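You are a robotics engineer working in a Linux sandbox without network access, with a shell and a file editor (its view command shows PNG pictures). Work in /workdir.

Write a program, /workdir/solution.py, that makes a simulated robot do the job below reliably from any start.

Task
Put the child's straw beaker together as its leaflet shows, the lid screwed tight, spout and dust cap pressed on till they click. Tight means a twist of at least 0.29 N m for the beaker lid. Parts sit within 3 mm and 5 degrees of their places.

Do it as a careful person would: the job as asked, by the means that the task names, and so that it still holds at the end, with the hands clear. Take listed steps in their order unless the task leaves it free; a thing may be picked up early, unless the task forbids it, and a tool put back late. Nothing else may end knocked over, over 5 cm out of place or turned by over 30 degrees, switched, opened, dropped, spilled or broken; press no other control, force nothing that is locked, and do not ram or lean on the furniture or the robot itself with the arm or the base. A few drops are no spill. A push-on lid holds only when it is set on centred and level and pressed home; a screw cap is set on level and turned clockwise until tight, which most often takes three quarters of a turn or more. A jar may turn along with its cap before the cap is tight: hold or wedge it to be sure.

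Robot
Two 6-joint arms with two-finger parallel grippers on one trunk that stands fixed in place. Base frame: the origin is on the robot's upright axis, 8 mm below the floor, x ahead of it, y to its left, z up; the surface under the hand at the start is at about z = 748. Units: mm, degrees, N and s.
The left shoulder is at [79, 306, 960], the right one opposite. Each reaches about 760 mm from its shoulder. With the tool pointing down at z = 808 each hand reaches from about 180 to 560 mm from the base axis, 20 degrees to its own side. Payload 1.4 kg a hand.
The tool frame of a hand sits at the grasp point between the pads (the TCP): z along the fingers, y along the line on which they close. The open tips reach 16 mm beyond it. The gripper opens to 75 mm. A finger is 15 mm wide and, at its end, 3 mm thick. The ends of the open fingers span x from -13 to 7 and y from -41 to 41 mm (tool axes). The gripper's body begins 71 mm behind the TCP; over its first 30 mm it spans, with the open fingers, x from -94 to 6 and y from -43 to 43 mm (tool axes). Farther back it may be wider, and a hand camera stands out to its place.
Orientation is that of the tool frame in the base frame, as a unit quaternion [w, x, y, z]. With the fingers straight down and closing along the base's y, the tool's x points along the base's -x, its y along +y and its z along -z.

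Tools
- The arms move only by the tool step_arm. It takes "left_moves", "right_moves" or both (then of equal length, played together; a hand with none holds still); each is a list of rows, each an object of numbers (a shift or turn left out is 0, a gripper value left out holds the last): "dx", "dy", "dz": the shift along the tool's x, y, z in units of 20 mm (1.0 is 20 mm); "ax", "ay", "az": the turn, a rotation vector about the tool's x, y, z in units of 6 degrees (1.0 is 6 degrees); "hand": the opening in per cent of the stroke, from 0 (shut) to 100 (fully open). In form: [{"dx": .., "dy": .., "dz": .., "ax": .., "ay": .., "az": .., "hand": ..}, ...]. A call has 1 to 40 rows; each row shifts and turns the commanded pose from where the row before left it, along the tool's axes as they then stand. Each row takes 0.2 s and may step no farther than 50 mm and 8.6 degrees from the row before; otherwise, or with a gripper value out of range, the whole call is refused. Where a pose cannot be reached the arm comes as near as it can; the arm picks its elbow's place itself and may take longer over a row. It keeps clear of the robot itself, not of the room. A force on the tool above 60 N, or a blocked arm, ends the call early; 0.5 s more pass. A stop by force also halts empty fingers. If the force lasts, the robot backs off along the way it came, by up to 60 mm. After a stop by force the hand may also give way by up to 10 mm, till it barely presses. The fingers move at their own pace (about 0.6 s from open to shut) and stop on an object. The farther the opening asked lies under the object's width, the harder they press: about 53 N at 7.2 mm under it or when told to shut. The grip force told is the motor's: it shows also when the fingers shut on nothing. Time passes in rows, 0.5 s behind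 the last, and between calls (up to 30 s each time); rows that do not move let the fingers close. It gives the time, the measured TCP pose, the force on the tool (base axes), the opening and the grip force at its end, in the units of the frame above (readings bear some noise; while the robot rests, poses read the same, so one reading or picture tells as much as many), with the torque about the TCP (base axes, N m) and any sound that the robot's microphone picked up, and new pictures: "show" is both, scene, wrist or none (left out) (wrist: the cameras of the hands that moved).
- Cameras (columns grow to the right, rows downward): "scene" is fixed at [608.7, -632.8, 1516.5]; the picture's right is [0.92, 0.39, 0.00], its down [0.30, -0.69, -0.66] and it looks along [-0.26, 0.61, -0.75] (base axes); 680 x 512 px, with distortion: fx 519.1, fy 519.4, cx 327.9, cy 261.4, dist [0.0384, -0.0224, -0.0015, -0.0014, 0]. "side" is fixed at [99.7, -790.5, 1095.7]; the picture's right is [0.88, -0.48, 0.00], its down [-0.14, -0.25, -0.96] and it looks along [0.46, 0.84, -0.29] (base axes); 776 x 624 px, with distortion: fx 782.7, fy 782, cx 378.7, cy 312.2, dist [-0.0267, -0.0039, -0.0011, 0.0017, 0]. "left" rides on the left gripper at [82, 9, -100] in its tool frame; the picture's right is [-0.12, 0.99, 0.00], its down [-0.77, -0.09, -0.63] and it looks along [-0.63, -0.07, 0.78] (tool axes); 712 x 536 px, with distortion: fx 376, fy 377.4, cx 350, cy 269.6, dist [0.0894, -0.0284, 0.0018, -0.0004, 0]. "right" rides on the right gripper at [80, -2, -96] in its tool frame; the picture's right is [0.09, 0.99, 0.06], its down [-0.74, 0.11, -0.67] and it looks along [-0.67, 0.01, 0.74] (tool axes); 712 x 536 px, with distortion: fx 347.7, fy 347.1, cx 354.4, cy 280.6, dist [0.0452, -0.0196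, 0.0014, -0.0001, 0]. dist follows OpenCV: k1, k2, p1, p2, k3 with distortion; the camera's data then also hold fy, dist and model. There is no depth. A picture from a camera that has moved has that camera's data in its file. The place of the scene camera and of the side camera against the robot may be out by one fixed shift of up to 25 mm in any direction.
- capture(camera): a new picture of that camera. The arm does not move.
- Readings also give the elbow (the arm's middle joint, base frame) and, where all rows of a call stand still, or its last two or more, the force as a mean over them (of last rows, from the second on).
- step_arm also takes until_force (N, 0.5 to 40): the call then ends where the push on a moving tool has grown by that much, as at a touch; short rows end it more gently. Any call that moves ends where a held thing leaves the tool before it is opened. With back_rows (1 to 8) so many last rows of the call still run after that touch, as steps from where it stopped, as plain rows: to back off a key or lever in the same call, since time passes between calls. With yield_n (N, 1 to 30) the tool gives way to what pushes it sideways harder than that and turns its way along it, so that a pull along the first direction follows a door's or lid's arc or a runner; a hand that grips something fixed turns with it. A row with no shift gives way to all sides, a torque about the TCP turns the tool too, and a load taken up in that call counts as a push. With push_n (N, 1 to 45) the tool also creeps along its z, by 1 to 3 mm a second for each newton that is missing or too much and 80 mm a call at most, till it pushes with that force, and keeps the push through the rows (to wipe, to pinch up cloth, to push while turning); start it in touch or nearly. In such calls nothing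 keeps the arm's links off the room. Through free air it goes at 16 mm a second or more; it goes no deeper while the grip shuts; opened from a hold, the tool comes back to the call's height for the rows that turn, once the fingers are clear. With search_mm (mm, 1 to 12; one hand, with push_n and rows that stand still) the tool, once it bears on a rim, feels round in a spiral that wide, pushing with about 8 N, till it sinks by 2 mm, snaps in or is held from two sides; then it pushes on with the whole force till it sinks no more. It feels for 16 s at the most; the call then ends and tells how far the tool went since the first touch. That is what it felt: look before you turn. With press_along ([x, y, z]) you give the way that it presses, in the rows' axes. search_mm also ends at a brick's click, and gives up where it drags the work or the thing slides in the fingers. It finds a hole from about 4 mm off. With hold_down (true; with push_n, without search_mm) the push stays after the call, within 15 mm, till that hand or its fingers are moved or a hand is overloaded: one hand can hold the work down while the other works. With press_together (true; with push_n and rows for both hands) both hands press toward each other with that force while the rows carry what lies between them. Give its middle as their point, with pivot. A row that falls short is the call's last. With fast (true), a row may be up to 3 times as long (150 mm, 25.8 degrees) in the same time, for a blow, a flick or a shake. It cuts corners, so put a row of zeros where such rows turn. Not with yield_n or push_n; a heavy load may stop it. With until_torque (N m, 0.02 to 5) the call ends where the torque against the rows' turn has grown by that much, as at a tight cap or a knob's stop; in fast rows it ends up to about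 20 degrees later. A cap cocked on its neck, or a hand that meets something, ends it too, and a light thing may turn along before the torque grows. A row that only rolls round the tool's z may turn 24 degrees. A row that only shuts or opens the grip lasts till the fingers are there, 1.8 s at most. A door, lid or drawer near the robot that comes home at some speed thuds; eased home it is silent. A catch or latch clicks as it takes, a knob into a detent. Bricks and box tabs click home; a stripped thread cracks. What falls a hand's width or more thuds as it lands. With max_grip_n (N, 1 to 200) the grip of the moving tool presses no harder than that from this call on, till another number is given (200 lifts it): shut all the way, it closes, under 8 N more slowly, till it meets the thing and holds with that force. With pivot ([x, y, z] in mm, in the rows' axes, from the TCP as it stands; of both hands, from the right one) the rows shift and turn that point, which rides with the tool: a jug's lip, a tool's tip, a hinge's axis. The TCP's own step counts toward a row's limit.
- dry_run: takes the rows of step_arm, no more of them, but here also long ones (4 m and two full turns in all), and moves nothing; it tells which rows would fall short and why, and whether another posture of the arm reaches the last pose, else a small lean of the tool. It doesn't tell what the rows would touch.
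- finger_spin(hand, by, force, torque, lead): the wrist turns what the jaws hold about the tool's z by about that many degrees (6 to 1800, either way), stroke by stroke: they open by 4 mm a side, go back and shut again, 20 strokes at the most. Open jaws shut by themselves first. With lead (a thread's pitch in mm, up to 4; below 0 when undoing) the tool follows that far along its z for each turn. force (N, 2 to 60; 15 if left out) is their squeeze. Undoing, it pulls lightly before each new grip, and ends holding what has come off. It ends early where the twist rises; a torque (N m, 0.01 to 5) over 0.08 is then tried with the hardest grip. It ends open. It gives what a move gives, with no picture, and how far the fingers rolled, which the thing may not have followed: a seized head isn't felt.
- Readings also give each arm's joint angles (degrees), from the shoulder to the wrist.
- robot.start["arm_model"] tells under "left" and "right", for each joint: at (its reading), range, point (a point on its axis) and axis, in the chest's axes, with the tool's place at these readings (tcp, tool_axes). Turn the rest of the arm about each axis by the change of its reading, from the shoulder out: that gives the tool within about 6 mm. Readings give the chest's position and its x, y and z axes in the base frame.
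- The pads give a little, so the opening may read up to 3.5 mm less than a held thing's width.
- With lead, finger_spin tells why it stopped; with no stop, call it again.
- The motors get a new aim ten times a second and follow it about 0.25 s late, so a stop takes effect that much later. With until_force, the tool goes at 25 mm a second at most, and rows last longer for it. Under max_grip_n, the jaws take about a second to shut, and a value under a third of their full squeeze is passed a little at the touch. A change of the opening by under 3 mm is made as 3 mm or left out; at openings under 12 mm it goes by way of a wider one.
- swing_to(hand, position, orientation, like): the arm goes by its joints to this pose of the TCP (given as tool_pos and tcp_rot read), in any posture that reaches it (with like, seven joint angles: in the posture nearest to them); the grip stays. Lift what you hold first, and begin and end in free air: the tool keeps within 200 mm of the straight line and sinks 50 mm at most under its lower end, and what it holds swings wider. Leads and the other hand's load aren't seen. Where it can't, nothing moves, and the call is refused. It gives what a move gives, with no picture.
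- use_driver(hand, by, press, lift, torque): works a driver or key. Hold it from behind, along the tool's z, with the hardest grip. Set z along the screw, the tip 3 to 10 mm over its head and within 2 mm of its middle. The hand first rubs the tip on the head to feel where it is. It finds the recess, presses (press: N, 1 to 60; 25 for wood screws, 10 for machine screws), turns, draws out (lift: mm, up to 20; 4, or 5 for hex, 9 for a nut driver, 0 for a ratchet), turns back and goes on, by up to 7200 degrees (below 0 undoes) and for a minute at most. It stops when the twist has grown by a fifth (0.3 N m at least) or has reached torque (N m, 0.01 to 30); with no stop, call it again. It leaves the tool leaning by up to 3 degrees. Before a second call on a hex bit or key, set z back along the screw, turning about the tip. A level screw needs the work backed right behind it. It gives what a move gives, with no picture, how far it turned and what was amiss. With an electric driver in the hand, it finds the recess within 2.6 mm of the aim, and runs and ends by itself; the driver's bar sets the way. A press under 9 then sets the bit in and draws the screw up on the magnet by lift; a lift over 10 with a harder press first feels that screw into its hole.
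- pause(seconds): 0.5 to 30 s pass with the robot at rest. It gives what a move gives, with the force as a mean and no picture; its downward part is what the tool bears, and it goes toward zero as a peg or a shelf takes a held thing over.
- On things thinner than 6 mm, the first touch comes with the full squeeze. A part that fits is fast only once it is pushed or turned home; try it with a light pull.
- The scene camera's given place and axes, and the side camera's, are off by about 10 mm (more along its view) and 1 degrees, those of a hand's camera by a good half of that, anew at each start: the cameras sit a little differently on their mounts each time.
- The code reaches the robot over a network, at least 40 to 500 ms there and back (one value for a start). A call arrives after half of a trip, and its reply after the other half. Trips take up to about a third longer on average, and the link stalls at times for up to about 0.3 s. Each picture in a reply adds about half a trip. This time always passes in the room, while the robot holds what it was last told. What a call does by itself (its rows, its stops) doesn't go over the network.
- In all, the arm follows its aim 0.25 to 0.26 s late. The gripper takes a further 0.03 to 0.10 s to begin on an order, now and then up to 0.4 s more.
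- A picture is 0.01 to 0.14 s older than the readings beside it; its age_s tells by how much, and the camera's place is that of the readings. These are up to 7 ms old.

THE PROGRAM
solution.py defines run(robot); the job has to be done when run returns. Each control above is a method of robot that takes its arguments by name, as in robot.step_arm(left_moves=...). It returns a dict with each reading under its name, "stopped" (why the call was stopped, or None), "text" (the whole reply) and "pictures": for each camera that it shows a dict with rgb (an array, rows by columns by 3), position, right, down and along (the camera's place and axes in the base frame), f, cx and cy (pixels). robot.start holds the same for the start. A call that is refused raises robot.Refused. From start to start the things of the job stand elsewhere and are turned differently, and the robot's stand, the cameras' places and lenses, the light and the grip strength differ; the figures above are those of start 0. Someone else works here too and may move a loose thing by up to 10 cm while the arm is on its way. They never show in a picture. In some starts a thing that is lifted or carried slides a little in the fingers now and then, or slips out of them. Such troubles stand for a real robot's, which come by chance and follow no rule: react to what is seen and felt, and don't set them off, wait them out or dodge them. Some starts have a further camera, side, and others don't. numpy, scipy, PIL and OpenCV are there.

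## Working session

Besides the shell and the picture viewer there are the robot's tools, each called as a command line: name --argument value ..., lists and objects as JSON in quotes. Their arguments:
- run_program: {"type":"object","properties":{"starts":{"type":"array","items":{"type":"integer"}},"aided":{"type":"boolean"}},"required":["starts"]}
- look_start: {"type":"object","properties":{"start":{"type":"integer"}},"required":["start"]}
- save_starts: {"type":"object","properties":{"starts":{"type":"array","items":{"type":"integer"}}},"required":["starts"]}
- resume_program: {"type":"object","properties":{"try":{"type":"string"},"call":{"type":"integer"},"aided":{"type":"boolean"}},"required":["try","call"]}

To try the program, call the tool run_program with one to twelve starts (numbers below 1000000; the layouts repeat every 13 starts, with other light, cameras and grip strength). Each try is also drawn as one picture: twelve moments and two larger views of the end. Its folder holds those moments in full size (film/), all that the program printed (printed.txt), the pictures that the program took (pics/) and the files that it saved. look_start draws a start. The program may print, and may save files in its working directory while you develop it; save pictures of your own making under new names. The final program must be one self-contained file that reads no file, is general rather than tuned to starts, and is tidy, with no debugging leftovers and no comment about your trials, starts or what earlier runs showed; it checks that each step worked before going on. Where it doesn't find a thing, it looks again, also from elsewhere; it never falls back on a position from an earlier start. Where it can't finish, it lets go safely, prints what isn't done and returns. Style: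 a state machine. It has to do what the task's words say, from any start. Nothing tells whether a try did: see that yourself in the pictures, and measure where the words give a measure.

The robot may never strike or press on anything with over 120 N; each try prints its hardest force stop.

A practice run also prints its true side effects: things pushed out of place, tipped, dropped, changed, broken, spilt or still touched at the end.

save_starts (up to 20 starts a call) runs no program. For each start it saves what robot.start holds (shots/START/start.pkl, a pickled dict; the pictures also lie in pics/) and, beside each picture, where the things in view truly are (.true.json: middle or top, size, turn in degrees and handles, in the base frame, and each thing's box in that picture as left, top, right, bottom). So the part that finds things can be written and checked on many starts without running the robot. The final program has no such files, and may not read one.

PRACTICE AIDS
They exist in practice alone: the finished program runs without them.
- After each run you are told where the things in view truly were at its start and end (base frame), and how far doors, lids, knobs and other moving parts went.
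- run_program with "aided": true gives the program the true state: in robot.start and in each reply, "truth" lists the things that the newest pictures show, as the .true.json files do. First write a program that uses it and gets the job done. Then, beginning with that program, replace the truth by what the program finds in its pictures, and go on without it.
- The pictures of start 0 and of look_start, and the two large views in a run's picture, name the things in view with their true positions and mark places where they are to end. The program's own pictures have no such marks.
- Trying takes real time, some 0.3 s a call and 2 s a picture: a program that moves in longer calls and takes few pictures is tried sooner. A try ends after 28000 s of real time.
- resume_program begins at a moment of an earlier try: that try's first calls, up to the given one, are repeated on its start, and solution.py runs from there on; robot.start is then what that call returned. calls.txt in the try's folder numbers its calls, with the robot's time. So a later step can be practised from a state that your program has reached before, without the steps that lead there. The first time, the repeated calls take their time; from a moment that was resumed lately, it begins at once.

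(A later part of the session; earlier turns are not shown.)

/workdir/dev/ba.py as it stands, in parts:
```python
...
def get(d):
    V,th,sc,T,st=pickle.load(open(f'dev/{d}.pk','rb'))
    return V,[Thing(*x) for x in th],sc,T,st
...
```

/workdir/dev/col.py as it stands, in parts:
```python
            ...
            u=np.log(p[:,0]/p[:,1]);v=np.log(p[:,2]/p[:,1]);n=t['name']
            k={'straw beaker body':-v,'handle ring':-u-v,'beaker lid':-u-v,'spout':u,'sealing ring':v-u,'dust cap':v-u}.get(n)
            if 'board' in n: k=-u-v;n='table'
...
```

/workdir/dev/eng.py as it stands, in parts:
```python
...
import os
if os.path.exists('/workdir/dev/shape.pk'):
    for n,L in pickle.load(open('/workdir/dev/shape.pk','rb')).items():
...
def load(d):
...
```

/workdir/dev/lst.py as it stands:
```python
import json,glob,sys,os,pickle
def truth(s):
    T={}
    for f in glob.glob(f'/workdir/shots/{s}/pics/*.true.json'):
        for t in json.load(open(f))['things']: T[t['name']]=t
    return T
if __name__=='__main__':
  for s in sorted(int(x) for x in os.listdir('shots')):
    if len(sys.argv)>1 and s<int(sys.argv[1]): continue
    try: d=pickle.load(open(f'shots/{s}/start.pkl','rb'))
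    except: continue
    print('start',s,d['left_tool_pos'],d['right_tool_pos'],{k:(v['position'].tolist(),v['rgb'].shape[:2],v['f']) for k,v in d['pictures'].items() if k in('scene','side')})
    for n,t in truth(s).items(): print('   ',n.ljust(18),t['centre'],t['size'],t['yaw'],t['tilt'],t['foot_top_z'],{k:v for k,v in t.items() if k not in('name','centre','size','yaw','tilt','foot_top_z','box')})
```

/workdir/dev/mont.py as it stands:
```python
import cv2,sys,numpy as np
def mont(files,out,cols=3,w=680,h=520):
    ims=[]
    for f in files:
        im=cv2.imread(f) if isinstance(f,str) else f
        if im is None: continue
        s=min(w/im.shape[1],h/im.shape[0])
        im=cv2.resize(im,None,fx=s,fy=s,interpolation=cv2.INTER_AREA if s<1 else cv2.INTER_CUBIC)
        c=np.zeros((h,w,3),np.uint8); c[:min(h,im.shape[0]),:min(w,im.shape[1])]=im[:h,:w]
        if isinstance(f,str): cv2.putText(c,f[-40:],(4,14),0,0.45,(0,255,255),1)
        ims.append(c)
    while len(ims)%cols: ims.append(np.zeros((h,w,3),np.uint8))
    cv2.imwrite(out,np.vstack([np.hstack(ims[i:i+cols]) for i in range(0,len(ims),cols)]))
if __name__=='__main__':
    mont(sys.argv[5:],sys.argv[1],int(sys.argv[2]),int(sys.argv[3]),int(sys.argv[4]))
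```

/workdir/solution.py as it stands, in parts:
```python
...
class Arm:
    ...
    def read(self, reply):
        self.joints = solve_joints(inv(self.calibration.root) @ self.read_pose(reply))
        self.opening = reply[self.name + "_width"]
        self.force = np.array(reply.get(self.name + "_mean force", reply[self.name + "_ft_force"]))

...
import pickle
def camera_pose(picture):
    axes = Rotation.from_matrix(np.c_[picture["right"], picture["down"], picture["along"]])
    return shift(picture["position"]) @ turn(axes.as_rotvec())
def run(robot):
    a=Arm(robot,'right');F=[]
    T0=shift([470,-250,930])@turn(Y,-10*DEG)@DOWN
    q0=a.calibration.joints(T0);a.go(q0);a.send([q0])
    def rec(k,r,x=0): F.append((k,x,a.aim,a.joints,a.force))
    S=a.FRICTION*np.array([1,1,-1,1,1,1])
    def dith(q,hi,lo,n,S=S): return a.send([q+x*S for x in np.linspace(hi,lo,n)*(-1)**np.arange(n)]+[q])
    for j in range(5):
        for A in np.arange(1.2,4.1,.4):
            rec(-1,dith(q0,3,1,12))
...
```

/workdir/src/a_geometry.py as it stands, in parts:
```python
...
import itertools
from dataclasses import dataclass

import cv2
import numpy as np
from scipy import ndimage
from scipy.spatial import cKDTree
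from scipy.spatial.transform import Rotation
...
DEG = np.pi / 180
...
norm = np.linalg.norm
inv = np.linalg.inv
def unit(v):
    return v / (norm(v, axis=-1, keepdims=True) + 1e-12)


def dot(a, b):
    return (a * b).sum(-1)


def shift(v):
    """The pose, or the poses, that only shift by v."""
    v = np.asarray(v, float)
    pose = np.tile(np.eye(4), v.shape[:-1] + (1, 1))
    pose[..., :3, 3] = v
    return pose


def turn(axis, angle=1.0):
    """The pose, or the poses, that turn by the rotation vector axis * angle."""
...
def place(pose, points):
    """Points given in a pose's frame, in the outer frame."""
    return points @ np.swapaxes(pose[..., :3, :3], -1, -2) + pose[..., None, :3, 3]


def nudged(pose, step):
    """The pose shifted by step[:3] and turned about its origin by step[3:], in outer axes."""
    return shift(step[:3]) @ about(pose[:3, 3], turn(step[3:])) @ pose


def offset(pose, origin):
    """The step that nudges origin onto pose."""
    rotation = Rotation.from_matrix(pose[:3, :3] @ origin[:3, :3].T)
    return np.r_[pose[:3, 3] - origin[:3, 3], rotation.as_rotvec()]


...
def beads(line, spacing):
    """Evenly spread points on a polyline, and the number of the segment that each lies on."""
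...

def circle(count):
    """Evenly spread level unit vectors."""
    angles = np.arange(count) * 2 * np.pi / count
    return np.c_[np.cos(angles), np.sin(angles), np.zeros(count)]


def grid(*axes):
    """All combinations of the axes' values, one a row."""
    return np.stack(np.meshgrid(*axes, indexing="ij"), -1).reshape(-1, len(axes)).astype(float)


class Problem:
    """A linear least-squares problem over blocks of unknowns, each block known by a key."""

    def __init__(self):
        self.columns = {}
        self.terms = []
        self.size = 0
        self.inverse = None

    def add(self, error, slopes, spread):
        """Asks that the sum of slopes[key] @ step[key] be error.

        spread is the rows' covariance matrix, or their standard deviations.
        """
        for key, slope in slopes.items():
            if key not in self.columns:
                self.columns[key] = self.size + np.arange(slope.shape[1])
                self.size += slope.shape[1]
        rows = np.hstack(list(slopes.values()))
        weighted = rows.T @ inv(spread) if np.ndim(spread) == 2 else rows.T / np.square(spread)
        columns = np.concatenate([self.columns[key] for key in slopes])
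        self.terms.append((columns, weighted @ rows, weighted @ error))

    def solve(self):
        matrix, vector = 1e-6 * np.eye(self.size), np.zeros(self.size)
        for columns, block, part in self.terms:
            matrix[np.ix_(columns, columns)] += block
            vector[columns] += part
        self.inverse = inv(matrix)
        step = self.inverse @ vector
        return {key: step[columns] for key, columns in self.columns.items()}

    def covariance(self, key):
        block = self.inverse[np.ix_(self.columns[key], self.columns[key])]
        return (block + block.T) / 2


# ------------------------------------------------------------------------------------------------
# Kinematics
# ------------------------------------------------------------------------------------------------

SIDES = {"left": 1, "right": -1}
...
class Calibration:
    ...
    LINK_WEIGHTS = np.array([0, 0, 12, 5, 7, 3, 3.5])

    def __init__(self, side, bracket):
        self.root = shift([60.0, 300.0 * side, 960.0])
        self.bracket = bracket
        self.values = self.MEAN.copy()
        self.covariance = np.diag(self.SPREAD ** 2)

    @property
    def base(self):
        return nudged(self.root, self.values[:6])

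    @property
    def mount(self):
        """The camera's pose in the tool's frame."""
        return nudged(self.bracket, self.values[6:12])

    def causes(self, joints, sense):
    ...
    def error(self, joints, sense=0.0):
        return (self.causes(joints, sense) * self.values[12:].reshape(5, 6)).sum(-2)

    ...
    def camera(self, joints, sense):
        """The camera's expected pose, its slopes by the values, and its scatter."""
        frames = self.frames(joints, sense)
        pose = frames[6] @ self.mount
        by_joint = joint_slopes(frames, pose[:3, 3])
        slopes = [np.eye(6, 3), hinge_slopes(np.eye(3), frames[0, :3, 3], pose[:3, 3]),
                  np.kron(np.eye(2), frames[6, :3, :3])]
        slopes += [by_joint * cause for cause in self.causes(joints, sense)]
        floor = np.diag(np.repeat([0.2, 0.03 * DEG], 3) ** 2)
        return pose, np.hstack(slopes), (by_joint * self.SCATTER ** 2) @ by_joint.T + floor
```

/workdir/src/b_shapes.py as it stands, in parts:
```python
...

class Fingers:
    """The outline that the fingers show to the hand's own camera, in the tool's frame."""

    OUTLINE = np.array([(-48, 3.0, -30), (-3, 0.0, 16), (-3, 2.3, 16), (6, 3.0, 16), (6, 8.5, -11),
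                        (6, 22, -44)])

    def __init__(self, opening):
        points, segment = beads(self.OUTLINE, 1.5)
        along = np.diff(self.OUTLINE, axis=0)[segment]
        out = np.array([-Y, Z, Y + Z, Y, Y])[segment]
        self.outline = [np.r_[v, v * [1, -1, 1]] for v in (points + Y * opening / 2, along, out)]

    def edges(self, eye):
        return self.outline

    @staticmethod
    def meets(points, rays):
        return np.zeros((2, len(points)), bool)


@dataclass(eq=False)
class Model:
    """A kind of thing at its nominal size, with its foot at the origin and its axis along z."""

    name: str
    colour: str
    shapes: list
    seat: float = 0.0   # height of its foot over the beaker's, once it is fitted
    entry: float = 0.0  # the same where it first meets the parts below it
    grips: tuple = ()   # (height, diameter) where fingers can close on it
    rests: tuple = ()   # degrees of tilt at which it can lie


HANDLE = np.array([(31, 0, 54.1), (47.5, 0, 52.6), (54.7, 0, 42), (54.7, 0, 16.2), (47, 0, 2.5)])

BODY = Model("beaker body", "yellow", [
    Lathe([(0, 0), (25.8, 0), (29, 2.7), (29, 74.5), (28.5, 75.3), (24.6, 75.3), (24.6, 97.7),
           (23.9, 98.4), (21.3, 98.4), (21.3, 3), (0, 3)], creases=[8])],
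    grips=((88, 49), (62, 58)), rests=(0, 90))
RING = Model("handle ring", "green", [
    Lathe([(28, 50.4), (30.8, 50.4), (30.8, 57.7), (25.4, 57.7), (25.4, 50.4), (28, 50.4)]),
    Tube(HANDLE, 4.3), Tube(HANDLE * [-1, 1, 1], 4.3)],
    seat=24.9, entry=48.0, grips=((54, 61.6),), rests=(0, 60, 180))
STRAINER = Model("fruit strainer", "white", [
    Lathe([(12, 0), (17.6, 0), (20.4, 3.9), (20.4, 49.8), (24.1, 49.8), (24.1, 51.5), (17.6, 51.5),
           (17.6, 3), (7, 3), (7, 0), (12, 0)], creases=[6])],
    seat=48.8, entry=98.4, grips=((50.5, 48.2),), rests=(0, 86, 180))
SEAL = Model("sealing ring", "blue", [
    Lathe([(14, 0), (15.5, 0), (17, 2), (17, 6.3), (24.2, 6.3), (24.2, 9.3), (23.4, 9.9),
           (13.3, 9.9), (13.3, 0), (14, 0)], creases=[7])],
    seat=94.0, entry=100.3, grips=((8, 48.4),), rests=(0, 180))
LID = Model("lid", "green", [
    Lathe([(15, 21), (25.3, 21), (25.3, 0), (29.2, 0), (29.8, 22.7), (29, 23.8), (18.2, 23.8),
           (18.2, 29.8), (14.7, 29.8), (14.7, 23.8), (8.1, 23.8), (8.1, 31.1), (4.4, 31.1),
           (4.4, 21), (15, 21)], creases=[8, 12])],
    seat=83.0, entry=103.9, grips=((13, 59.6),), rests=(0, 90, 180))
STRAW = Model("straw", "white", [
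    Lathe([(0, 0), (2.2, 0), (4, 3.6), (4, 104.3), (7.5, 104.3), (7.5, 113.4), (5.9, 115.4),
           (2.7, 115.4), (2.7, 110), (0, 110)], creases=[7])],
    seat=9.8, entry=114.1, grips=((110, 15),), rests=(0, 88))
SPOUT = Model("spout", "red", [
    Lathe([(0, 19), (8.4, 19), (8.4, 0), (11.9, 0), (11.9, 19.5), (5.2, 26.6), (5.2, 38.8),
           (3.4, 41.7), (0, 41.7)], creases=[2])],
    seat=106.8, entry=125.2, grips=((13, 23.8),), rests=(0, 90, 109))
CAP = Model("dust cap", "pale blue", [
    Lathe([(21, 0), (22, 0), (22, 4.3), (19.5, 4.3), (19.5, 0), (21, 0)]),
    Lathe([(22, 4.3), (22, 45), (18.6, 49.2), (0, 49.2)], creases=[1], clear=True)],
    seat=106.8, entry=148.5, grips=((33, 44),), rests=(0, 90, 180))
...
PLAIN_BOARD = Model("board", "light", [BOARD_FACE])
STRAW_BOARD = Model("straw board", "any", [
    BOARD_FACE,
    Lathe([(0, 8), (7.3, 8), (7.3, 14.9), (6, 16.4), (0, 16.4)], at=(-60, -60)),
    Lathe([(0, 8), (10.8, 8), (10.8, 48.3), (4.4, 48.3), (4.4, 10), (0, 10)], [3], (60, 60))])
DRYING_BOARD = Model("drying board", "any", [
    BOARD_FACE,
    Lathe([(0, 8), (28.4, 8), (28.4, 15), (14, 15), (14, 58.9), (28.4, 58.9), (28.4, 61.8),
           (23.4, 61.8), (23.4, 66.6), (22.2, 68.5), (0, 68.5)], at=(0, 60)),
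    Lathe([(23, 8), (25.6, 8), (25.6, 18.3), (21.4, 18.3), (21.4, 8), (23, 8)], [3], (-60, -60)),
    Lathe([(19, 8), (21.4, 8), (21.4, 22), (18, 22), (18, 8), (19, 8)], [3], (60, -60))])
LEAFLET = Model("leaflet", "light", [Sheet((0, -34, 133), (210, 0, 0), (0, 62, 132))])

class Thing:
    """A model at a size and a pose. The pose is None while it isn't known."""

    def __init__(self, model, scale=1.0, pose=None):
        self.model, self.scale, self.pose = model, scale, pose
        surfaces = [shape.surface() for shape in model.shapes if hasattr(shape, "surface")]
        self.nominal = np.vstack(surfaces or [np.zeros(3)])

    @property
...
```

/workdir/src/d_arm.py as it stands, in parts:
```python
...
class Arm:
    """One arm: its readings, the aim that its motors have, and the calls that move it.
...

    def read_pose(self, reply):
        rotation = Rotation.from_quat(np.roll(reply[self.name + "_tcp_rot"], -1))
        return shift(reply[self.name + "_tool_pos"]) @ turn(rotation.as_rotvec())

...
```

View /workdir/v/m1.png

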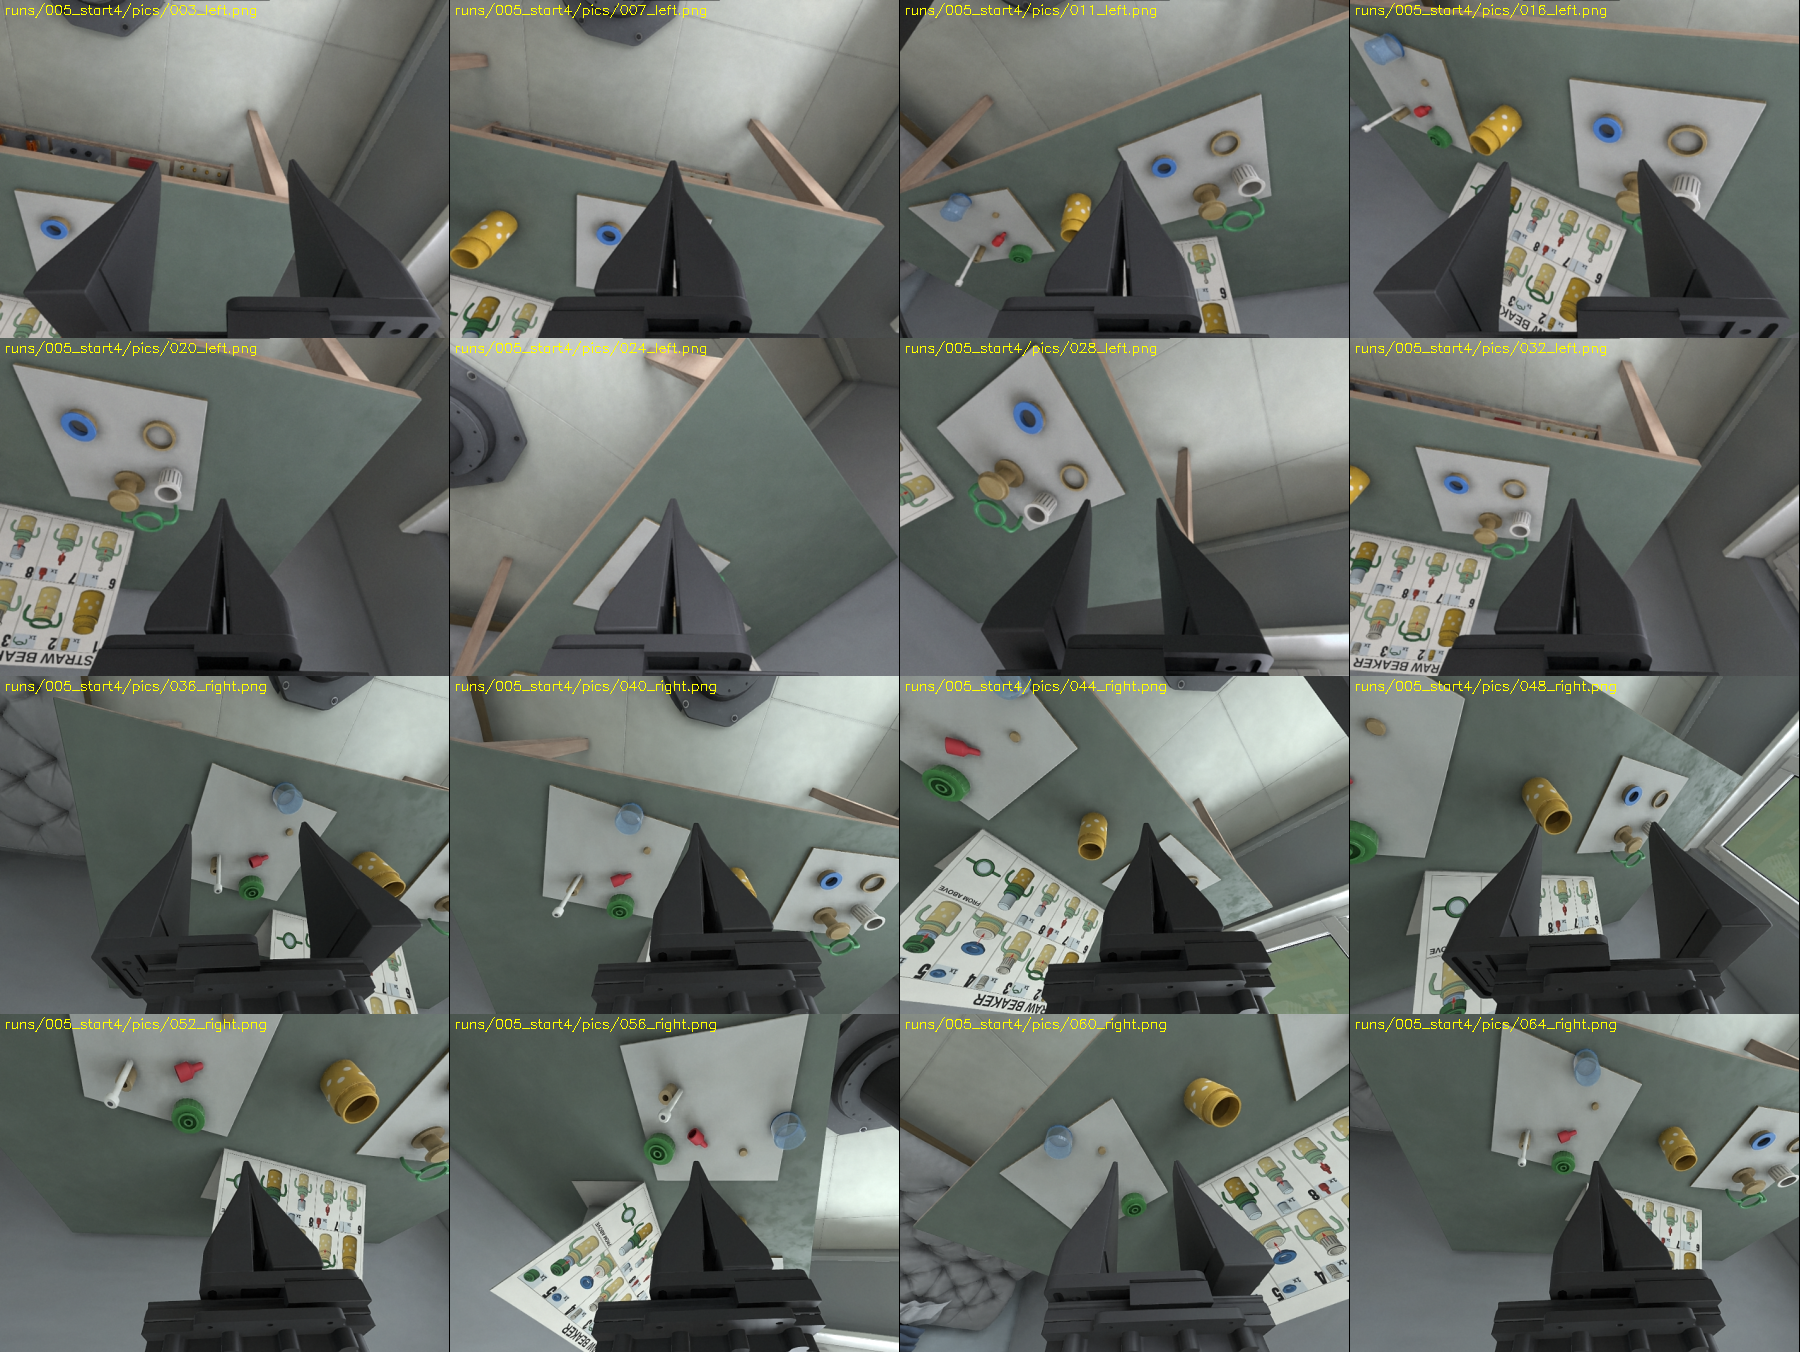

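```bash
cd /workdir && python3 - <<'E'
import re
s=open('src/a_geometry.py').read()
s=s.replace("from scipy.spatial import cKDTree","from scipy.spatial import ConvexHull, cKDTree").replace("from dataclasses import dataclass\n","from dataclasses import dataclass\nfrom functools import cache, cached_property\n")
s=s.replace('''def circle(count):''','''def camera_pose(picture):
    """A camera's pose as read: x to the picture's right, y down it and z along the sight."""
    axes = Rotation.from_matrix(np.c_[picture["right"], picture["down"], picture["along"]])
    return shift(picture["position"]) @ turn(axes.as_rotvec())


def leeway(distance, degrees):
    """The six standard deviations of a pose; each argument is one number or three."""
    return np.r_[np.ones(3) * distance, np.ones(3) * degrees * DEG]


def circle(count):''')
s=s.replace('''        floor = np.diag(np.repeat([0.2, 0.03 * DEG], 3) ** 2)''','''        floor = np.diag(leeway(0.2, 0.06) ** 2)''')
s=s.replace('''    @property
    def base(self):''','''    def expect(self, problem):
        problem.add(self.expected - self.values, {self: np.eye(len(self.values))}, self.spread)

    def nudge(self, step):
        self.values = self.values + step

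    @property
    def base(self):''').replace('''        self.values = self.MEAN.copy()
        self.covariance = np.diag(self.SPREAD ** 2)
''','''        self.values = self.expected = self.MEAN
        self.spread = self.SPREAD
''')
a=s.index('class Problem:');b=s.index('# ----',a)
s=s[:a]+'''class Problem:
    """A linear least-squares problem over some unknowns, each of which has several values."""

    def __init__(self, unknowns):
        self.unknowns = unknowns
        self.columns = {}
        self.terms = []
        self.size = 0
        self.inverse = None

    def add(self, error, slopes, spread):
        """Asks that the sum of slopes[unknown] @ step[unknown] be error.

        spread is the rows' covariance matrix, or their standard deviations.
        """
        slopes = {key: slope for key, slope in slopes.items() if key in self.unknowns}
        if not slopes:
            return
        for key, slope in slopes.items():
            if key not in self.columns:
                self.columns[key] = self.size + np.arange(slope.shape[1])
                self.size += slope.shape[1]
        rows = np.hstack(list(slopes.values()))
        weighted = rows.T @ inv(spread) if np.ndim(spread) == 2 else rows.T / np.square(spread)
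        columns = np.concatenate([self.columns[key] for key in slopes])
        self.terms.append((columns, weighted @ rows, weighted @ error))

    def solve(self):
        matrix, vector = 1e-6 * np.eye(self.size), np.zeros(self.size)
        for columns, block, part in self.terms:
            matrix[np.ix_(columns, columns)] += block
            vector[columns] += part
        self.inverse = inv(matrix)
        step = self.inverse @ vector
        return {key: step[columns] for key, columns in self.columns.items()}

    def covariance(self, key):
        block = self.inverse[np.ix_(self.columns[key], self.columns[key])]
        return (block + block.T) / 2


'''+s[b:]
open('src/a_geometry.py','w').write(s)

s=open('src/b_shapes.py').read()
a=s.index('class Fingers:');b=s.index('@dataclass')
s=s[:a]+'''class Block:
    """A convex solid, given by its corners."""

    def __init__(self, corners, clear=False):
        self.corners, self.clear = np.array(corners, float), clear
        self.faces = np.unique(ConvexHull(self.corners).equations.round(4), axis=0).T

    def gap(self, points):
        """How far points lie outside it, at least."""
        return (points @ self.faces[:3] + self.faces[3]).max(-1)

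    @staticmethod
    def edges(eye):
        return np.zeros((3, 0, 3))

    def meets(self, points, rays):
        rate = rays @ self.faces[:3]
        way = (1.5 - points @ self.faces[:3] - self.faces[3]) / (rate + 1e-12)
        hit = np.where(rate < 0, way, 0).max(1) < np.where(rate > 0, way, np.inf).min(1)
        return hit & (not self.clear), np.zeros(len(points), bool)

    def surface(self):
        chords = itertools.combinations(self.corners, 2)
        return np.vstack([self.corners] + [beads(chord, 20.0)[0] for chord in chords])


class FingerOutline:
    """The outline that the fingers show to the hand's own camera, in the tool's frame."""

    LINE = np.array([(-60, 3.0, -38), (-30, 1.6, -12), (-3, 0.0, 16), (-3, 2.3, 16), (6, 3.0, 16),
                     (6, 8.5, -11), (6, 22, -44)])

    def __init__(self, opening):
        points, segment = beads(self.LINE, 1.5)
        along = np.diff(self.LINE, axis=0)[segment]
        out = np.array([-Y, -Y, Z, Y + Z, Y, Y])[segment]
        self.outline = [np.r_[v, v * [1, -1, 1]] for v in (points + Y * opening / 2, along, out)]

    def edges(self, eye):
        return self.outline

    @staticmethod
    def meets(points, rays):
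        return np.zeros((2, len(points)), bool)

    def surface(self):
        return self.outline[0]


'''+s[b:]
s=s.replace('''    rests: tuple = ()   # degrees of tilt at which it can lie
''','''    rests: tuple = ()   # degrees of tilt at which it can lie

    @cached_property
    def cloud(self):
        """Points all over its surface."""
        return np.vstack([shape.surface() for shape in self.shapes])

    @cached_property
    def ball(self):
        """The middle and the radius of a ball that holds it."""
        middle = (self.cloud.min(0) + self.cloud.max(0)) / 2
        return middle, norm(self.cloud - middle, axis=1).max()
''')
a=s.index('class Thing:')
s=s[:a]+'''@cache
def hand_model(opening):
    """The fingers at an opening, the gripper's body, the wrist and the camera."""
    tip = [(x, y, 16) for x in (-3, 6) for y in (0, 3)]
    waist = [(-30, 1, -11), (-30, 6, -11), (6, 1, -11), (6, 8.5, -11)]
    heel = [(x, y, -57) for x in (-85, 6) for y in (3, 26)]
    fingers = [Block((np.array(corners) + Y * opening / 2) * [1, side, 1])
               for corners in (tip + waist, waist + heel) for side in (1, -1)]
    half = max(46, opening / 2 + 26)
    return Model("hand", "any", fingers + [
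        Block(grid((-94, 8), (-half, half), (-101, -56))),
        Block(grid((-100, 12), (-56, 56), (-270, -125)), clear=True),
        Block(grid((0, 102), (-27, 27), (-122, -80)), clear=True)])


class Table:
    """What all things share: the height of the table top and the scale of their sizes."""

    def __init__(self, height):
        self.height, self.scale = self.expected = np.array([height, 1.0])

    def expect(self, problem):
        problem.add(self.expected - [self.height, self.scale], {self: np.eye(2)}, [12, 0.05])

    def nudge(self, step):
        self.height, self.scale = step + [self.height, self.scale]


class Thing:
    """A model at a pose, which is None while it isn't known.

    A fit holds it to the pose expected, within spread. What it carries (load) moves with it.
    """

    def __init__(self, model, table=None, pose=None):
        self.model, self.table = model, table
        self.pose = self.expected = pose
        self.spread = leeway(10, 10)
        self.carrier, self.load = None, []

    @property
    def scale(self):
        return self.table.scale if self.table else 1.0

    @property
    def cloud(self):
        """Points all over its surface, in its own frame."""
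        return self.model.cloud * self.scale

    @property
    def radius(self):
        return self.model.ball[1] * self.scale

    @property
    def middle(self):
        return self.pose[:3, 3] + self.pose[:3, :3] @ self.model.ball[0] * self.scale

    def move(self, pose):
        for thing in self.load:
            thing.pose = pose @ inv(self.pose) @ thing.pose
        self.pose = pose

    def assume(self, pose, spread):
        self.move(pose)
        self.expected, self.spread = pose, spread

    def expect(self, problem):
        problem.add(offset(self.expected, self.pose), {self: np.eye(6)}, self.spread)
        if not self.model.rests:
            above = self.pose[2:3, 3] - self.table.height
            problem.add(-above, {self: np.eye(1, 6, 2), self.table: -np.eye(1, 2)}, 0.1)

    def nudge(self, step):
        self.move(nudged(self.pose, step))

    def local(self, points):
        return (points - self.pose[:3, 3]) @ self.pose[:3, :3] / self.scale

    def hides(self, eye, points):
        rays, to_middle = unit(points - eye), self.middle - eye
        way = rays @ to_middle
        near = (way > 0) & (to_middle @ to_middle - way ** 2 < self.radius ** 2)
        if near.any():
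            points, rays = self.local(points[near]), -rays[near] @ self.pose[:3, :3]
            near[near] = np.any([shape.meets(points, rays)[0] for shape in self.model.shapes], 0)
        return near

    def edges(self, eye):
        """Its visible edge points, their normals across the sight, and which are its outline."""
        eye = self.local(eye)
        points, along, out = map(np.vstack, zip(*[s.edges(eye) for s in self.model.shapes]))
        rays = unit(eye - points)
        hidden, backed = np.any([s.meets(points + 0.3 * out, rays) for s in self.model.shapes], 0)
        normals = unit(np.cross(along, rays))
        normals *= np.where(dot(normals, out) < 0, -1, 1)[:, None]
        return (place(self.pose, points[~hidden] * self.scale),
                normals[~hidden] @ self.pose[:3, :3].T, ~backed[~hidden])


'''
open('src/b_shapes.py','w').write(s)
E
cat > src/c_vision.py <<'E'
# ------------------------------------------------------------------------------------------------
# Vision
# ------------------------------------------------------------------------------------------------

OPPONENT = np.array([[.33, .34, .33], [.8, -.8, 0], [-.4, -.4, .8]], np.float32).T
# Hue and its tolerance in degrees, then least and most chroma, in the plane of log R/G, log B/G.
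HUES = {"yellow": (279, 22, .45, 9), "green": (218, 30, .3, 9), "blue": (142, 35, .32, 9),
        "pale blue": (136, 50, .07, .42), "red": (353, 32, .45, 9)}


def ramp(values, middle, width):
    return np.clip((values - middle) / width + 0.5, 0, 1)


def sample(image, pixels, cell=1):
    """An image's values at rows of pixels; the image is cell times coarser than they are."""
    spots = ((pixels + 0.5) / cell - 0.5).clip(-9, 9999).astype(np.float32)
    return cv2.remap(image, spots, None, cv2.INTER_LINEAR)


class View:
    """A picture, freed of lens distortion, and the pose of its camera.

    white is the colour that the camera gives to white things. A hand's camera comes with the
    arm's calibration and posture; hands are the hands as they stood.
    """

    def __init__(self, picture, white, hands=(), calibration=None, posture=None):
        self.focal = np.array([picture["f"], picture.get("fy", picture["f"])])
        self.centre = np.array([picture["cx"], picture["cy"]])
        self.size = np.array(picture["rgb"].shape[1::-1])
        lens = np.r_[np.c_[np.diag(self.focal), self.centre], [Z]]
        source, _ = cv2.initUndistortRectifyMap(lens, np.array(picture.get("dist", [0.0] * 5)),
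                                                None, lens, self.size, cv2.CV_32FC2)
        self.rgb = cv2.remap(picture["rgb"], source, None, cv2.INTER_CUBIC,
                             borderMode=cv2.BORDER_REPLICATE)
        self.valid = ((source > 3) & (source < self.size - 4)).all(2).astype(np.uint8)
        self.white, self.hands = white, list(hands)
        self.calibration, self.posture = calibration, posture
        self.pose = self.told = camera_pose(picture)
        self.maps = {}
        self.reset()

    @property
    def eye(self):
        return self.pose[:3, 3]

    def reset(self):
        self.pose = self.calibration.camera(*self.posture)[0] if self.calibration else self.told

    def expect(self, problem):
        if self.calibration:
            pose, slopes, scatter = self.calibration.camera(*self.posture)
            problem.add(offset(pose, self.pose), {self: np.eye(6), self.calibration: -slopes},
                        scatter)
        else:
            problem.add(offset(self.told, self.pose), {self: np.eye(6)}, leeway(16, 0.9))

    def nudge(self, step):
        self.pose = nudged(self.pose, step)

    @property
    def tool(self):
        """The pose of the tool that carries the camera."""
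        return self.pose @ inv(self.calibration.mount)

    def project(self, points):
        local = (points - self.eye) @ self.pose[:3, :3]
        return local[..., :2] / np.maximum(local[..., 2:], 1e-3) * self.focal + self.centre

    def across(self, normals):
        """The directions that the normals of edges have in the picture."""
        return unit(normals @ self.pose[:3, :2])

    def shows(self, points, others=()):
        """Which points lie in the picture, with neither a hand nor one of the others in front."""
        pixels = self.project(points)
        shown = ((pixels > 3) & (pixels < self.size - 4)).all(1)
        shown[shown] = self.valid[tuple(pixels[shown, ::-1].astype(int).T)]
        if self.calibration and self.hands:
            self.hands[0].pose = self.tool
        for thing in self.hands + list(others):
            shown[shown] = ~thing.hides(self.eye, points[shown])
        return shown

    def edges(self, thing, others):
        points, normals, outline = thing.edges(self.eye)
        shown = self.shows(points, [other for other in others if other is not thing])
        return points[shown], normals[shown], outline[shown]

    def coarse(self, cell):
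        small = cv2.resize(self.rgb, None, fx=1 / cell, fy=1 / cell, interpolation=cv2.INTER_AREA)
        return cv2.GaussianBlur(small.astype(np.float32), (0, 0), 0.7)

    def tint(self, colour):
        """How well each cell of two pixels has this colour."""
        if colour not in self.maps:
            rgb = self.coarse(2) / self.white
            rgb = rgb / np.percentile(rgb, 92) + 0.04
            hue = np.log(rgb[..., 0] / rgb[..., 1]) + 1j * np.log(rgb[..., 2] / rgb[..., 1])
            if colour in HUES:
                angle, tolerance, least, most = HUES[colour]
                away = np.abs(np.angle(hue * np.exp(-1j * angle * DEG))) / DEG
                tint = (ramp(away, tolerance, -12) * ramp(np.abs(hue), least, least / 2)
                        * ramp(np.abs(hue), most, -0.2) * ramp(rgb.max(2), 0.22, 0.1))
            elif colour == "white":
                tint = ramp(np.abs(hue), 0.1, -0.08) * ramp(rgb.mean(2), 0.5, 0.2)
            else:
                tint = ramp(rgb[..., 0], 0.75, 0.7)
            self.maps[colour] = tint.astype(np.float32)
        return self.maps[colour]

    def grain(self, cell):
        """The direction of the edge in each cell, as harmonics of its angle."""
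        if cell not in self.maps:
            image = self.coarse(cell) @ OPPONENT
            slope = (cv2.Sobel(image, -1, 1, 0) + 1j * cv2.Sobel(image, -1, 0, 1)) / 8
            power = (np.abs(slope) ** 2).sum(2)
            double = (slope ** 2).sum(2) / (power + 1e-6)
            around = cv2.dilate(power, np.ones((5, 5)))
            strength = power / (0.7 * power + 0.3 * around + (0.015 * (image[..., 0] + 30)) ** 2)
            self.maps[cell] = (harmonics(double) * strength[..., None]).astype(np.float32)
        return self.maps[cell]

    def match(self, thing, shifts, step, others):
        """The summed evidence for the thing at each shift, and the number of points asked."""
        points, normals, outline = self.edges(thing, others)
        count = len(points)
        if count < 12:
            return np.zeros(len(shifts)), 0
        few = np.linspace(0, count - 1, min(count, 70)).astype(int)
        pixels = self.project(points[few] + shifts[:, None])
        across, outline = self.across(normals[few]), outline[few]
        blur = step * self.focal[0] / norm(thing.middle - self.eye)
        cell = 2 ** int(np.clip(np.round(np.log2(blur / 2)), 1, 3))
        wanted = harmonics((across @ [1, 1j]) ** 2) / 2
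        score = dot(sample(self.grain(cell), pixels, cell), wanted).mean(1)
        if thing.model.colour != "any" and outline.any():
            inside, outside = (sample(self.tint(thing.model.colour),
                                      pixels[:, outline] + way * cell * across[outline], 2).mean(1)
                               for way in (-1.2, 1.5))
            score += 0.5 * inside - 0.3 * outside - 0.3
        return score * count, count

    def probe(self, pixels, across, reach):
        """How far across each pixel the likeliest edge lies, and how clear it is."""
        ticks = np.arange(-np.ceil(2.5 * reach) - 2, np.ceil(2.5 * reach) + 2.1, 0.5)
        lines = pixels[:, None] + ticks[:, None] * across[:, None]
        along = across[:, None, ::-1] * [1.2, -1.2]
        strips = np.mean([sample(self.rgb, (lines + k * along).clip(0, self.size - 1))
                          for k in (-1, 0, 1)], 0, np.float32)
        strips = cv2.GaussianBlur(strips, (7, 1), 1.2) @ OPPONENT
        slope = norm(strips[:, 2:] - strips[:, :-2], axis=2)
        before, here, after, ticks = slope[:, :-2], slope[:, 1:-1], slope[:, 2:], ticks[2:-2]
        contrast = here / (strips[:, 2:-2, 0] + 30)
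        contrast *= (here >= before) & (here > after) & (contrast > 0.012)
        merit = contrast / (contrast + 0.06) * np.exp(-0.3 * (ticks / reach) ** 2)
        best = np.arange(len(pixels)), merit.argmax(1)
        refined = ticks + 0.25 * ((before - after) / (before - 2 * here + after - 1e-6)).clip(-1, 1)
        return refined[best], contrast[best] / (contrast[best] + 0.02)


def harmonics(double):
    return np.stack([double.real, double.imag, (double ** 2).real, (double ** 2).imag], -1)


class Sighting:
    """The edges that a view shows within reach (pixels) of where those of a thing should be."""

    def __init__(self, view, thing, others, reach):
        self.view, self.thing = view, thing
        points, normals, outline = view.edges(thing, others)
        self.points, self.count = thing.local(points), len(points)
        self.planes, self.clarity, self.coloured = normals, np.zeros(0), 1.0
        if self.count == 0:
            return
        pixels, across = view.project(points), view.across(normals)
        found, self.clarity = view.probe(pixels, across, reach)
        depth = (points - view.eye) @ view.pose[:3, 2:3]
        self.planes = np.c_[across * view.focal, dot(across, view.centre - pixels) - found] / depth
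        if thing.model.rests and outline.any():
            inside = (pixels - 3 * across)[None, outline]
            self.coloured = sample(view.tint(thing.model.colour), inside, 2).mean()

    def misses(self):
        """The edge points, by how many pixels each misses its edge, and the slopes of that."""
        points = place(self.thing.pose, self.points * self.thing.scale)
        slopes = self.planes @ self.view.pose[:3, :3].T
        return points, dot(slopes, self.view.eye - points), slopes

    @property
    def hits(self):
        near = np.exp(-0.5 * (self.misses()[1] / 0.9) ** 2)
        return self.clarity @ near * min(1.0, 0.4 + self.coloured)

    def add_to(self, problem, reach):
        points, miss, slopes = self.misses()

        def moving(pose):
            return np.c_[slopes, np.cross(points - pose[:3, 3], slopes)]

        thing = self.thing
        blocks = {self.view: -moving(self.view.pose), thing: moving(thing.pose),
                  thing.table: dot(slopes, points - thing.pose[:3, 3])[:, None] / thing.scale}
        if thing.carrier:
            blocks[thing.carrier] = moving(thing.carrier.pose)
        doubt = (1 + (miss / (0.6 * reach)) ** 2) / np.sqrt(self.clarity + 1e-9)
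        problem.add(miss, blocks, max(1.0, 0.5 * reach) * doubt)


def quality(sightings):
    """The share of the edges that were found in their places."""
    return sum(s.hits for s in sightings) / (sum(s.count for s in sightings) + 10)


def adjust(sightings, unknowns, reach):
    """Moves the unknowns by one step toward agreement with the sightings."""
    problem = Problem(unknowns)
    for unknown in unknowns:
        unknown.expect(problem)
    for sighting in sightings:
        sighting.add_to(problem, reach)
    for unknown, step in problem.solve().items():
        unknown.nudge(step)
    return problem


def fit(views, things, unknowns, others, reaches=(4, 3, 2, 1.5, 1, 1)):
    """Fits the unknowns to the edges of the things, taking ever nearer ones."""
    for reach in reaches:
        sightings = [Sighting(view, thing, others, reach) for view in views for thing in things]
        adjust(sightings, unknowns, reach)
    return sightings


def scan(views, thing, poses, shifts, step, others):
    """Tries a thing at each pose with each shift; gives (score, pose) for each, best first."""
    results = []
    for pose in poses:
        thing.move(pose)
        sums, counts = zip(*[view.match(thing, shifts, step, others) for view in views])
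        scores = sum(sums) / (sum(counts) + 20)
        results.append((scores.max(), shift(shifts[scores.argmax()]) @ pose))
    return sorted(results, key=lambda result: -result[0])


def best_fit(views, thing, poses, spread, others):
    """Fits a thing from each pose, leaves it where it fits best and gives the quality."""
    results = []
    for pose in poses:
        thing.assume(pose, spread)
        sightings = fit(views, [thing] + thing.load, [thing], others)
        results.append((quality(sightings), thing.pose))
    merit, pose = max(results, key=lambda result: result[0])
    thing.assume(pose, spread)
    return merit


E
cat > dev/build.py <<'E'
import glob,sys
s=''.join(open(f).read() for f in sorted(glob.glob('/workdir/src/*.py')))
open('/workdir/dev/sol.py','w').write(s)
if len(sys.argv)>1:
    open('/workdir/solution.py','w').write(s+''.join(open(f).read() for f in sys.argv[1:] if f!='final'))
E
cat > dev/t.py <<'E'
import os;os.environ['OMP_NUM_THREADS']=os.environ['OPENBLAS_NUM_THREADS']='1'
import sys,pickle,time,glob
os.system('python3 /workdir/dev/build.py');sys.path.insert(0,'/workdir/dev')
from sol import *
import sol
from mont import mont
from lst import truth
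np.set_printoptions(precision=2,suppress=True,linewidth=170)
NAMES={'straw beaker body':BODY,'handle ring':RING,'fruit strainer':STRAINER,'sealing ring':SEAL,'straw':STRAW,'beaker lid':LID,'spout':SPOUT,'dust cap':CAP,'straw board':STRAW_BOARD,'drying board':DRYING_BOARD,'beaker leaflet':LEAFLET}
def draw(v,things,others=(),k=2,crop=None):
    im=cv2.resize(v.rgb[...,::-1],None,fx=k,fy=k,interpolation=cv2.INTER_CUBIC);U=[]
    for th in things:
        for u in (v.project(v.edges(th,others)[0])+.5)*k-.5: cv2.circle(im,(int(u[0]*16),int(u[1]*16)),18,(255,0,255),-1,cv2.LINE_AA,4);U.append(u)
    if crop and U:
        lo=np.maximum(np.min(U,0)-crop*k,0).astype(int);hi=(np.max(U,0)+crop*k).astype(int);im=im[lo[1]:hi[1],lo[0]:hi[0]]
    return im
E
python3 - <<'E'
import sys;sys.path.insert(0,'dev')
import pickle
d=pickle.load(open('dev/kin.pk','rb'));print(type(d), d.keys() if isinstance(d,dict) else len(d))
import numpy as np;np.set_printoptions(precision=2,suppress=True,linewidth=170)
for k,v in (d.items() if isinstance(d,dict) else enumerate(d)): print(k,str(v)[:300])
E
grep -l "kin.pk" dev/*.py
```

```text
<class 'list'> 7
0 ('004_start9', 'left', [{'B': array([[  -17.72,    18.45,  -207.69,  -137.6 ,    15.58,   -74.83,    -0.83,     0.55,     0.01,     0.  ,     0.  ,     0.  ,   164.14, -1023.42,   -25.52,     0.05],
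       [ -275.09,    -4.53,    50.93,    33.74,    64.96,  -100.73,     0.55,     0.83,    -0.01,    
1 ('004_start9', 'right', [{'B': array([[ -380.88,   -20.1 ,  -105.76,  -108.72,    53.83,   -94.11,    -0.56,    -0.73,     0.39,     0.  ,     0.  ,     0.  ,  -262.42,  -639.09,  -119.08,    -1.99],
       [  271.71,   -27.79,  -146.21,  -150.31,   -36.77,    82.75,    -0.6 ,     0.69,     0.41,   
2 ('004_start3', 'right', [{'B': array([[ -109.7 ,    -0.98,  -154.33,  -145.5 ,    29.7 ,  -122.65,     0.13,    -0.99,     0.  ,     0.  ,     0.  ,     0.  ,   -11.46,  -815.08,   -49.04,     3.18],
       [  448.  ,    -0.5 ,   -77.96,   -73.5 ,   -81.33,   -19.01,    -0.97,    -0.13,     0.2 ,   
3 ('004_start7', 'left', [{'B': array([[ -111.68,    13.67,  -175.69,  -139.76,    28.6 ,  -102.93,     0.49,     0.87,     0.02,     0.  ,     0.  ,     0.  ,   139.48,  -921.24,   -50.16,     2.91],
       [ -456.78,    -7.09,    91.16,    72.52,    82.05,    69.6 ,     0.85,    -0.48,    -0.2 ,    
4 ('004_start7', 'right', [{'B': array([[ -308.52,   -25.92,  -157.89,  -130.5 ,    47.9 ,   -82.54,    -0.64,    -0.62,     0.45,     0.  ,     0.  ,     0.  ,  -307.57,  -945.43,  -143.59,    -1.7 ],
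       [  292.42,   -26.54,  -161.69,  -133.64,   -41.76,   100.75,    -0.51,     0.79,     0.36,   
5 ('003_start0', 'left', [{'B': array([[  -71.29,    36.84,  -181.36,  -160.3 ,    10.49,  -123.39,    -0.01,     0.98,     0.18,     0.  ,     0.  ,     0.  ,   339.69, -1019.96,  -111.59,     1.48],
       [ -392.07,   -16.33,    80.37,    71.04,    97.41,    -1.23,     0.93,     0.08,    -0.35,    
6 ('003_start0', 'right', [{'B': array([[ -19.01,  140.67, -120.82, -146.05,    4.91,   -2.3 ,   -1.  ,   -0.  ,    0.01,    0.  ,    0.  ,    0.  ,  862.07, -618.41,  -28.56,    0.02],
       [ 178.43,    9.59,   -8.24,   -9.96,  -70.77,  125.25,   -0.  ,    1.  ,    0.01,    0.  ,    0.  ,    0.  , 
dev/a8.py
```

```bash
cd /workdir && head -20 dev/a8.py | cut -c1-260; python3 -c "
import pickle
d=pickle.load(open('/workdir/dev/kin.pk','rb'));print([(k,getattr(v,'shape',v)) for k,v in d[0][2][0].items()],[len(x[2]) for x in d])"
```

```text
import sys; sys.path.insert(0,'dev')
from ba import *
from scipy.optimize import minimize
from scipy.linalg import block_diag
import os
if not os.path.exists('dev/kin.pk'):
  D=[]
  for d in sys.argv[1:]:
    V,things,sc,T,st=get(d);K={h:Kin(st,h) for h in('left','right')}
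    for h in K:
        if d=='004_start3' and h=='left': continue
        L=[];prev=None
        for v in V:
            if v.h!=h: continue
            if v.q_in>.65: fitcam(v,things,sc,(1,1))
            if prev is not None and v.q_in>.78 and v.n>300:
                B=basis(v,K);p,R,P,A=K[h].fk(v.q,True)
                dirn=np.clip((v.q-prev.q)/.01,-1,1)
                if d.startswith('004') and v.tp[2]<things[0].t[2]+165:
                    Jt=np.vstack([np.cross(A,p-P).T,A.T]);dirn[1:4]=np.sign(np.linalg.solve(Jt,[0,0,-1,0,0,0]))[1:4]
[('B', (6, 16)), ('J', (6, 6)), ('tau', (6,)), ('q', (6,)), ('dirn', (6,)), ('y', (6,)), ('H', (6, 6)), ('P', (6, 3)), ('A', (6, 3)), ('R', (3, 3)), ('p', (3,)), ('c', (3,))] [32, 30, 28, 27, 38, 14, 19]
```

```bash
cd /workdir && cat > dev/conv.py <<'E'
import sys; sys.path.insert(0,'dev')
from ba import *
for d in ('004_start9','004_start3','004_start7','003_start0'):
    V,things,sc,T,st=get(d)
    pickle.dump(([(v.R,v.t,getattr(v,'q_in',0),getattr(v,'n',0)) for v in V],[(t.name,t.R,t.t) for t in things],sc),open(f'dev/{d}.poses','wb'))
E
OMP_NUM_THREADS=1 python3 dev/conv.py && cat > dev/old.py <<'E'
from t import *
def P(R,t): T=np.eye(4);T[:3,:3]=R;T[:3,3]=t;return T
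def old(d):
    log=pickle.load(open(f'/workdir/runs/{d}/log.pkl','rb'));VP,TP,sc=pickle.load(open(f'/workdir/dev/{d}.poses','rb'))
    class R: start=log[0][1]
    arms={n:Arm(R,n) for n in SIDES};table=Table([t[2][2] for t in TP if 'board' in t[0]][0]);table.scale=sc
    things=[Thing(NAMES[n],table,P(r,t)) for n,r,t in TP];V=[];i=0
    for e in log:
        if 'left_tool_pos' in e[-1]:
            for a in arms.values(): a.read(e[-1])
        for k,p in e[-1].get('pictures',{}).items():
            r,t,q,n=VP[i];i+=1
            if k not in arms: continue
            a=arms[k];v=View(p,np.ones(3),[Thing(hand_model(round(a.opening)))],a.calibration,(a.joints,0.));v.pose=P(r,t);v.q=q;v.n=n;v.arm=a;v.opening=a.opening;V.append(v)
    return arms,table,things,V
E
sed -i 's/^    def read_pose/    def read_pose/' src/d_arm.py; cat > dev/f1.py <<'E'
from old import *
out=[]
for d in ('004_start9','004_start3','004_start7','003_start0'):
    arms,table,things,V=old(d);G=[v for v in V if v.q>.78 and v.n>300 and not(d=='004_start3' and v.arm.name=='left')];t0=time.time()
    S=[Sighting(v,t,things,1) for v in G for t in things];print(d,len(G),'sight',round(time.time()-t0,1),quality(S))
    U=G+things+[table]+[a.calibration for a in arms.values()]
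    for i in range(5): pr=adjust(S,U,2 if i<3 else 1)
    print(round(time.time()-t0,1),quality(S),table.scale,table.height)
    for n,a in arms.items():
        c=a.calibration;C=pr.covariance(c);print(n,c.values[:3],c.values[3:6]/DEG,c.values[6:9],np.sqrt(np.diag(C))[6:9],c.values[9:12]/DEG,c.values[12:18]/DEG)
        W={}
        for v in V:
            if v.arm is a: W.setdefault(round(v.opening/5),[]).append(v)
        W=[v for L in W.values() for v in L[::max(1,len(L)//3)][:3]]
        out.append((d,n,c.mount,C[6:12,6:12],[(v,v.opening) for v in W]))
        for v in W: v.arm=None;v.calibration=None;v.hands=[];v.pose=c.mount
pickle.dump(out,open('dev/mounts.pk','wb'))
I=[]
for d,n,m,C,W in out:
    for v,o in W[1:2]: I.append(draw(v,[Thing(Model('f','any',[FingerOutline(o)]),None,np.eye(4))])[350:])
print([o for v,o in W])
mont(I[:2]+I[3:5],'v/m1.png',2,1000,520)
E
python3 dev/f1.py
```

```text
Traceback (most recent call last):
  File "/workdir/dev/f1.py", line 4, in <module>
    arms,table,things,V=old(d);G=[v for v in V if v.q>.78 and v.n>300 and not(d=='004_start3' and v.arm.name=='left')];t0=time.time()
                        ~~~^^^
  File "/workdir/dev/old.py", line 12, in old
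    r,t,q,n=VP[i];i+=1
            ~~^^^
IndexError: list index out of range
```

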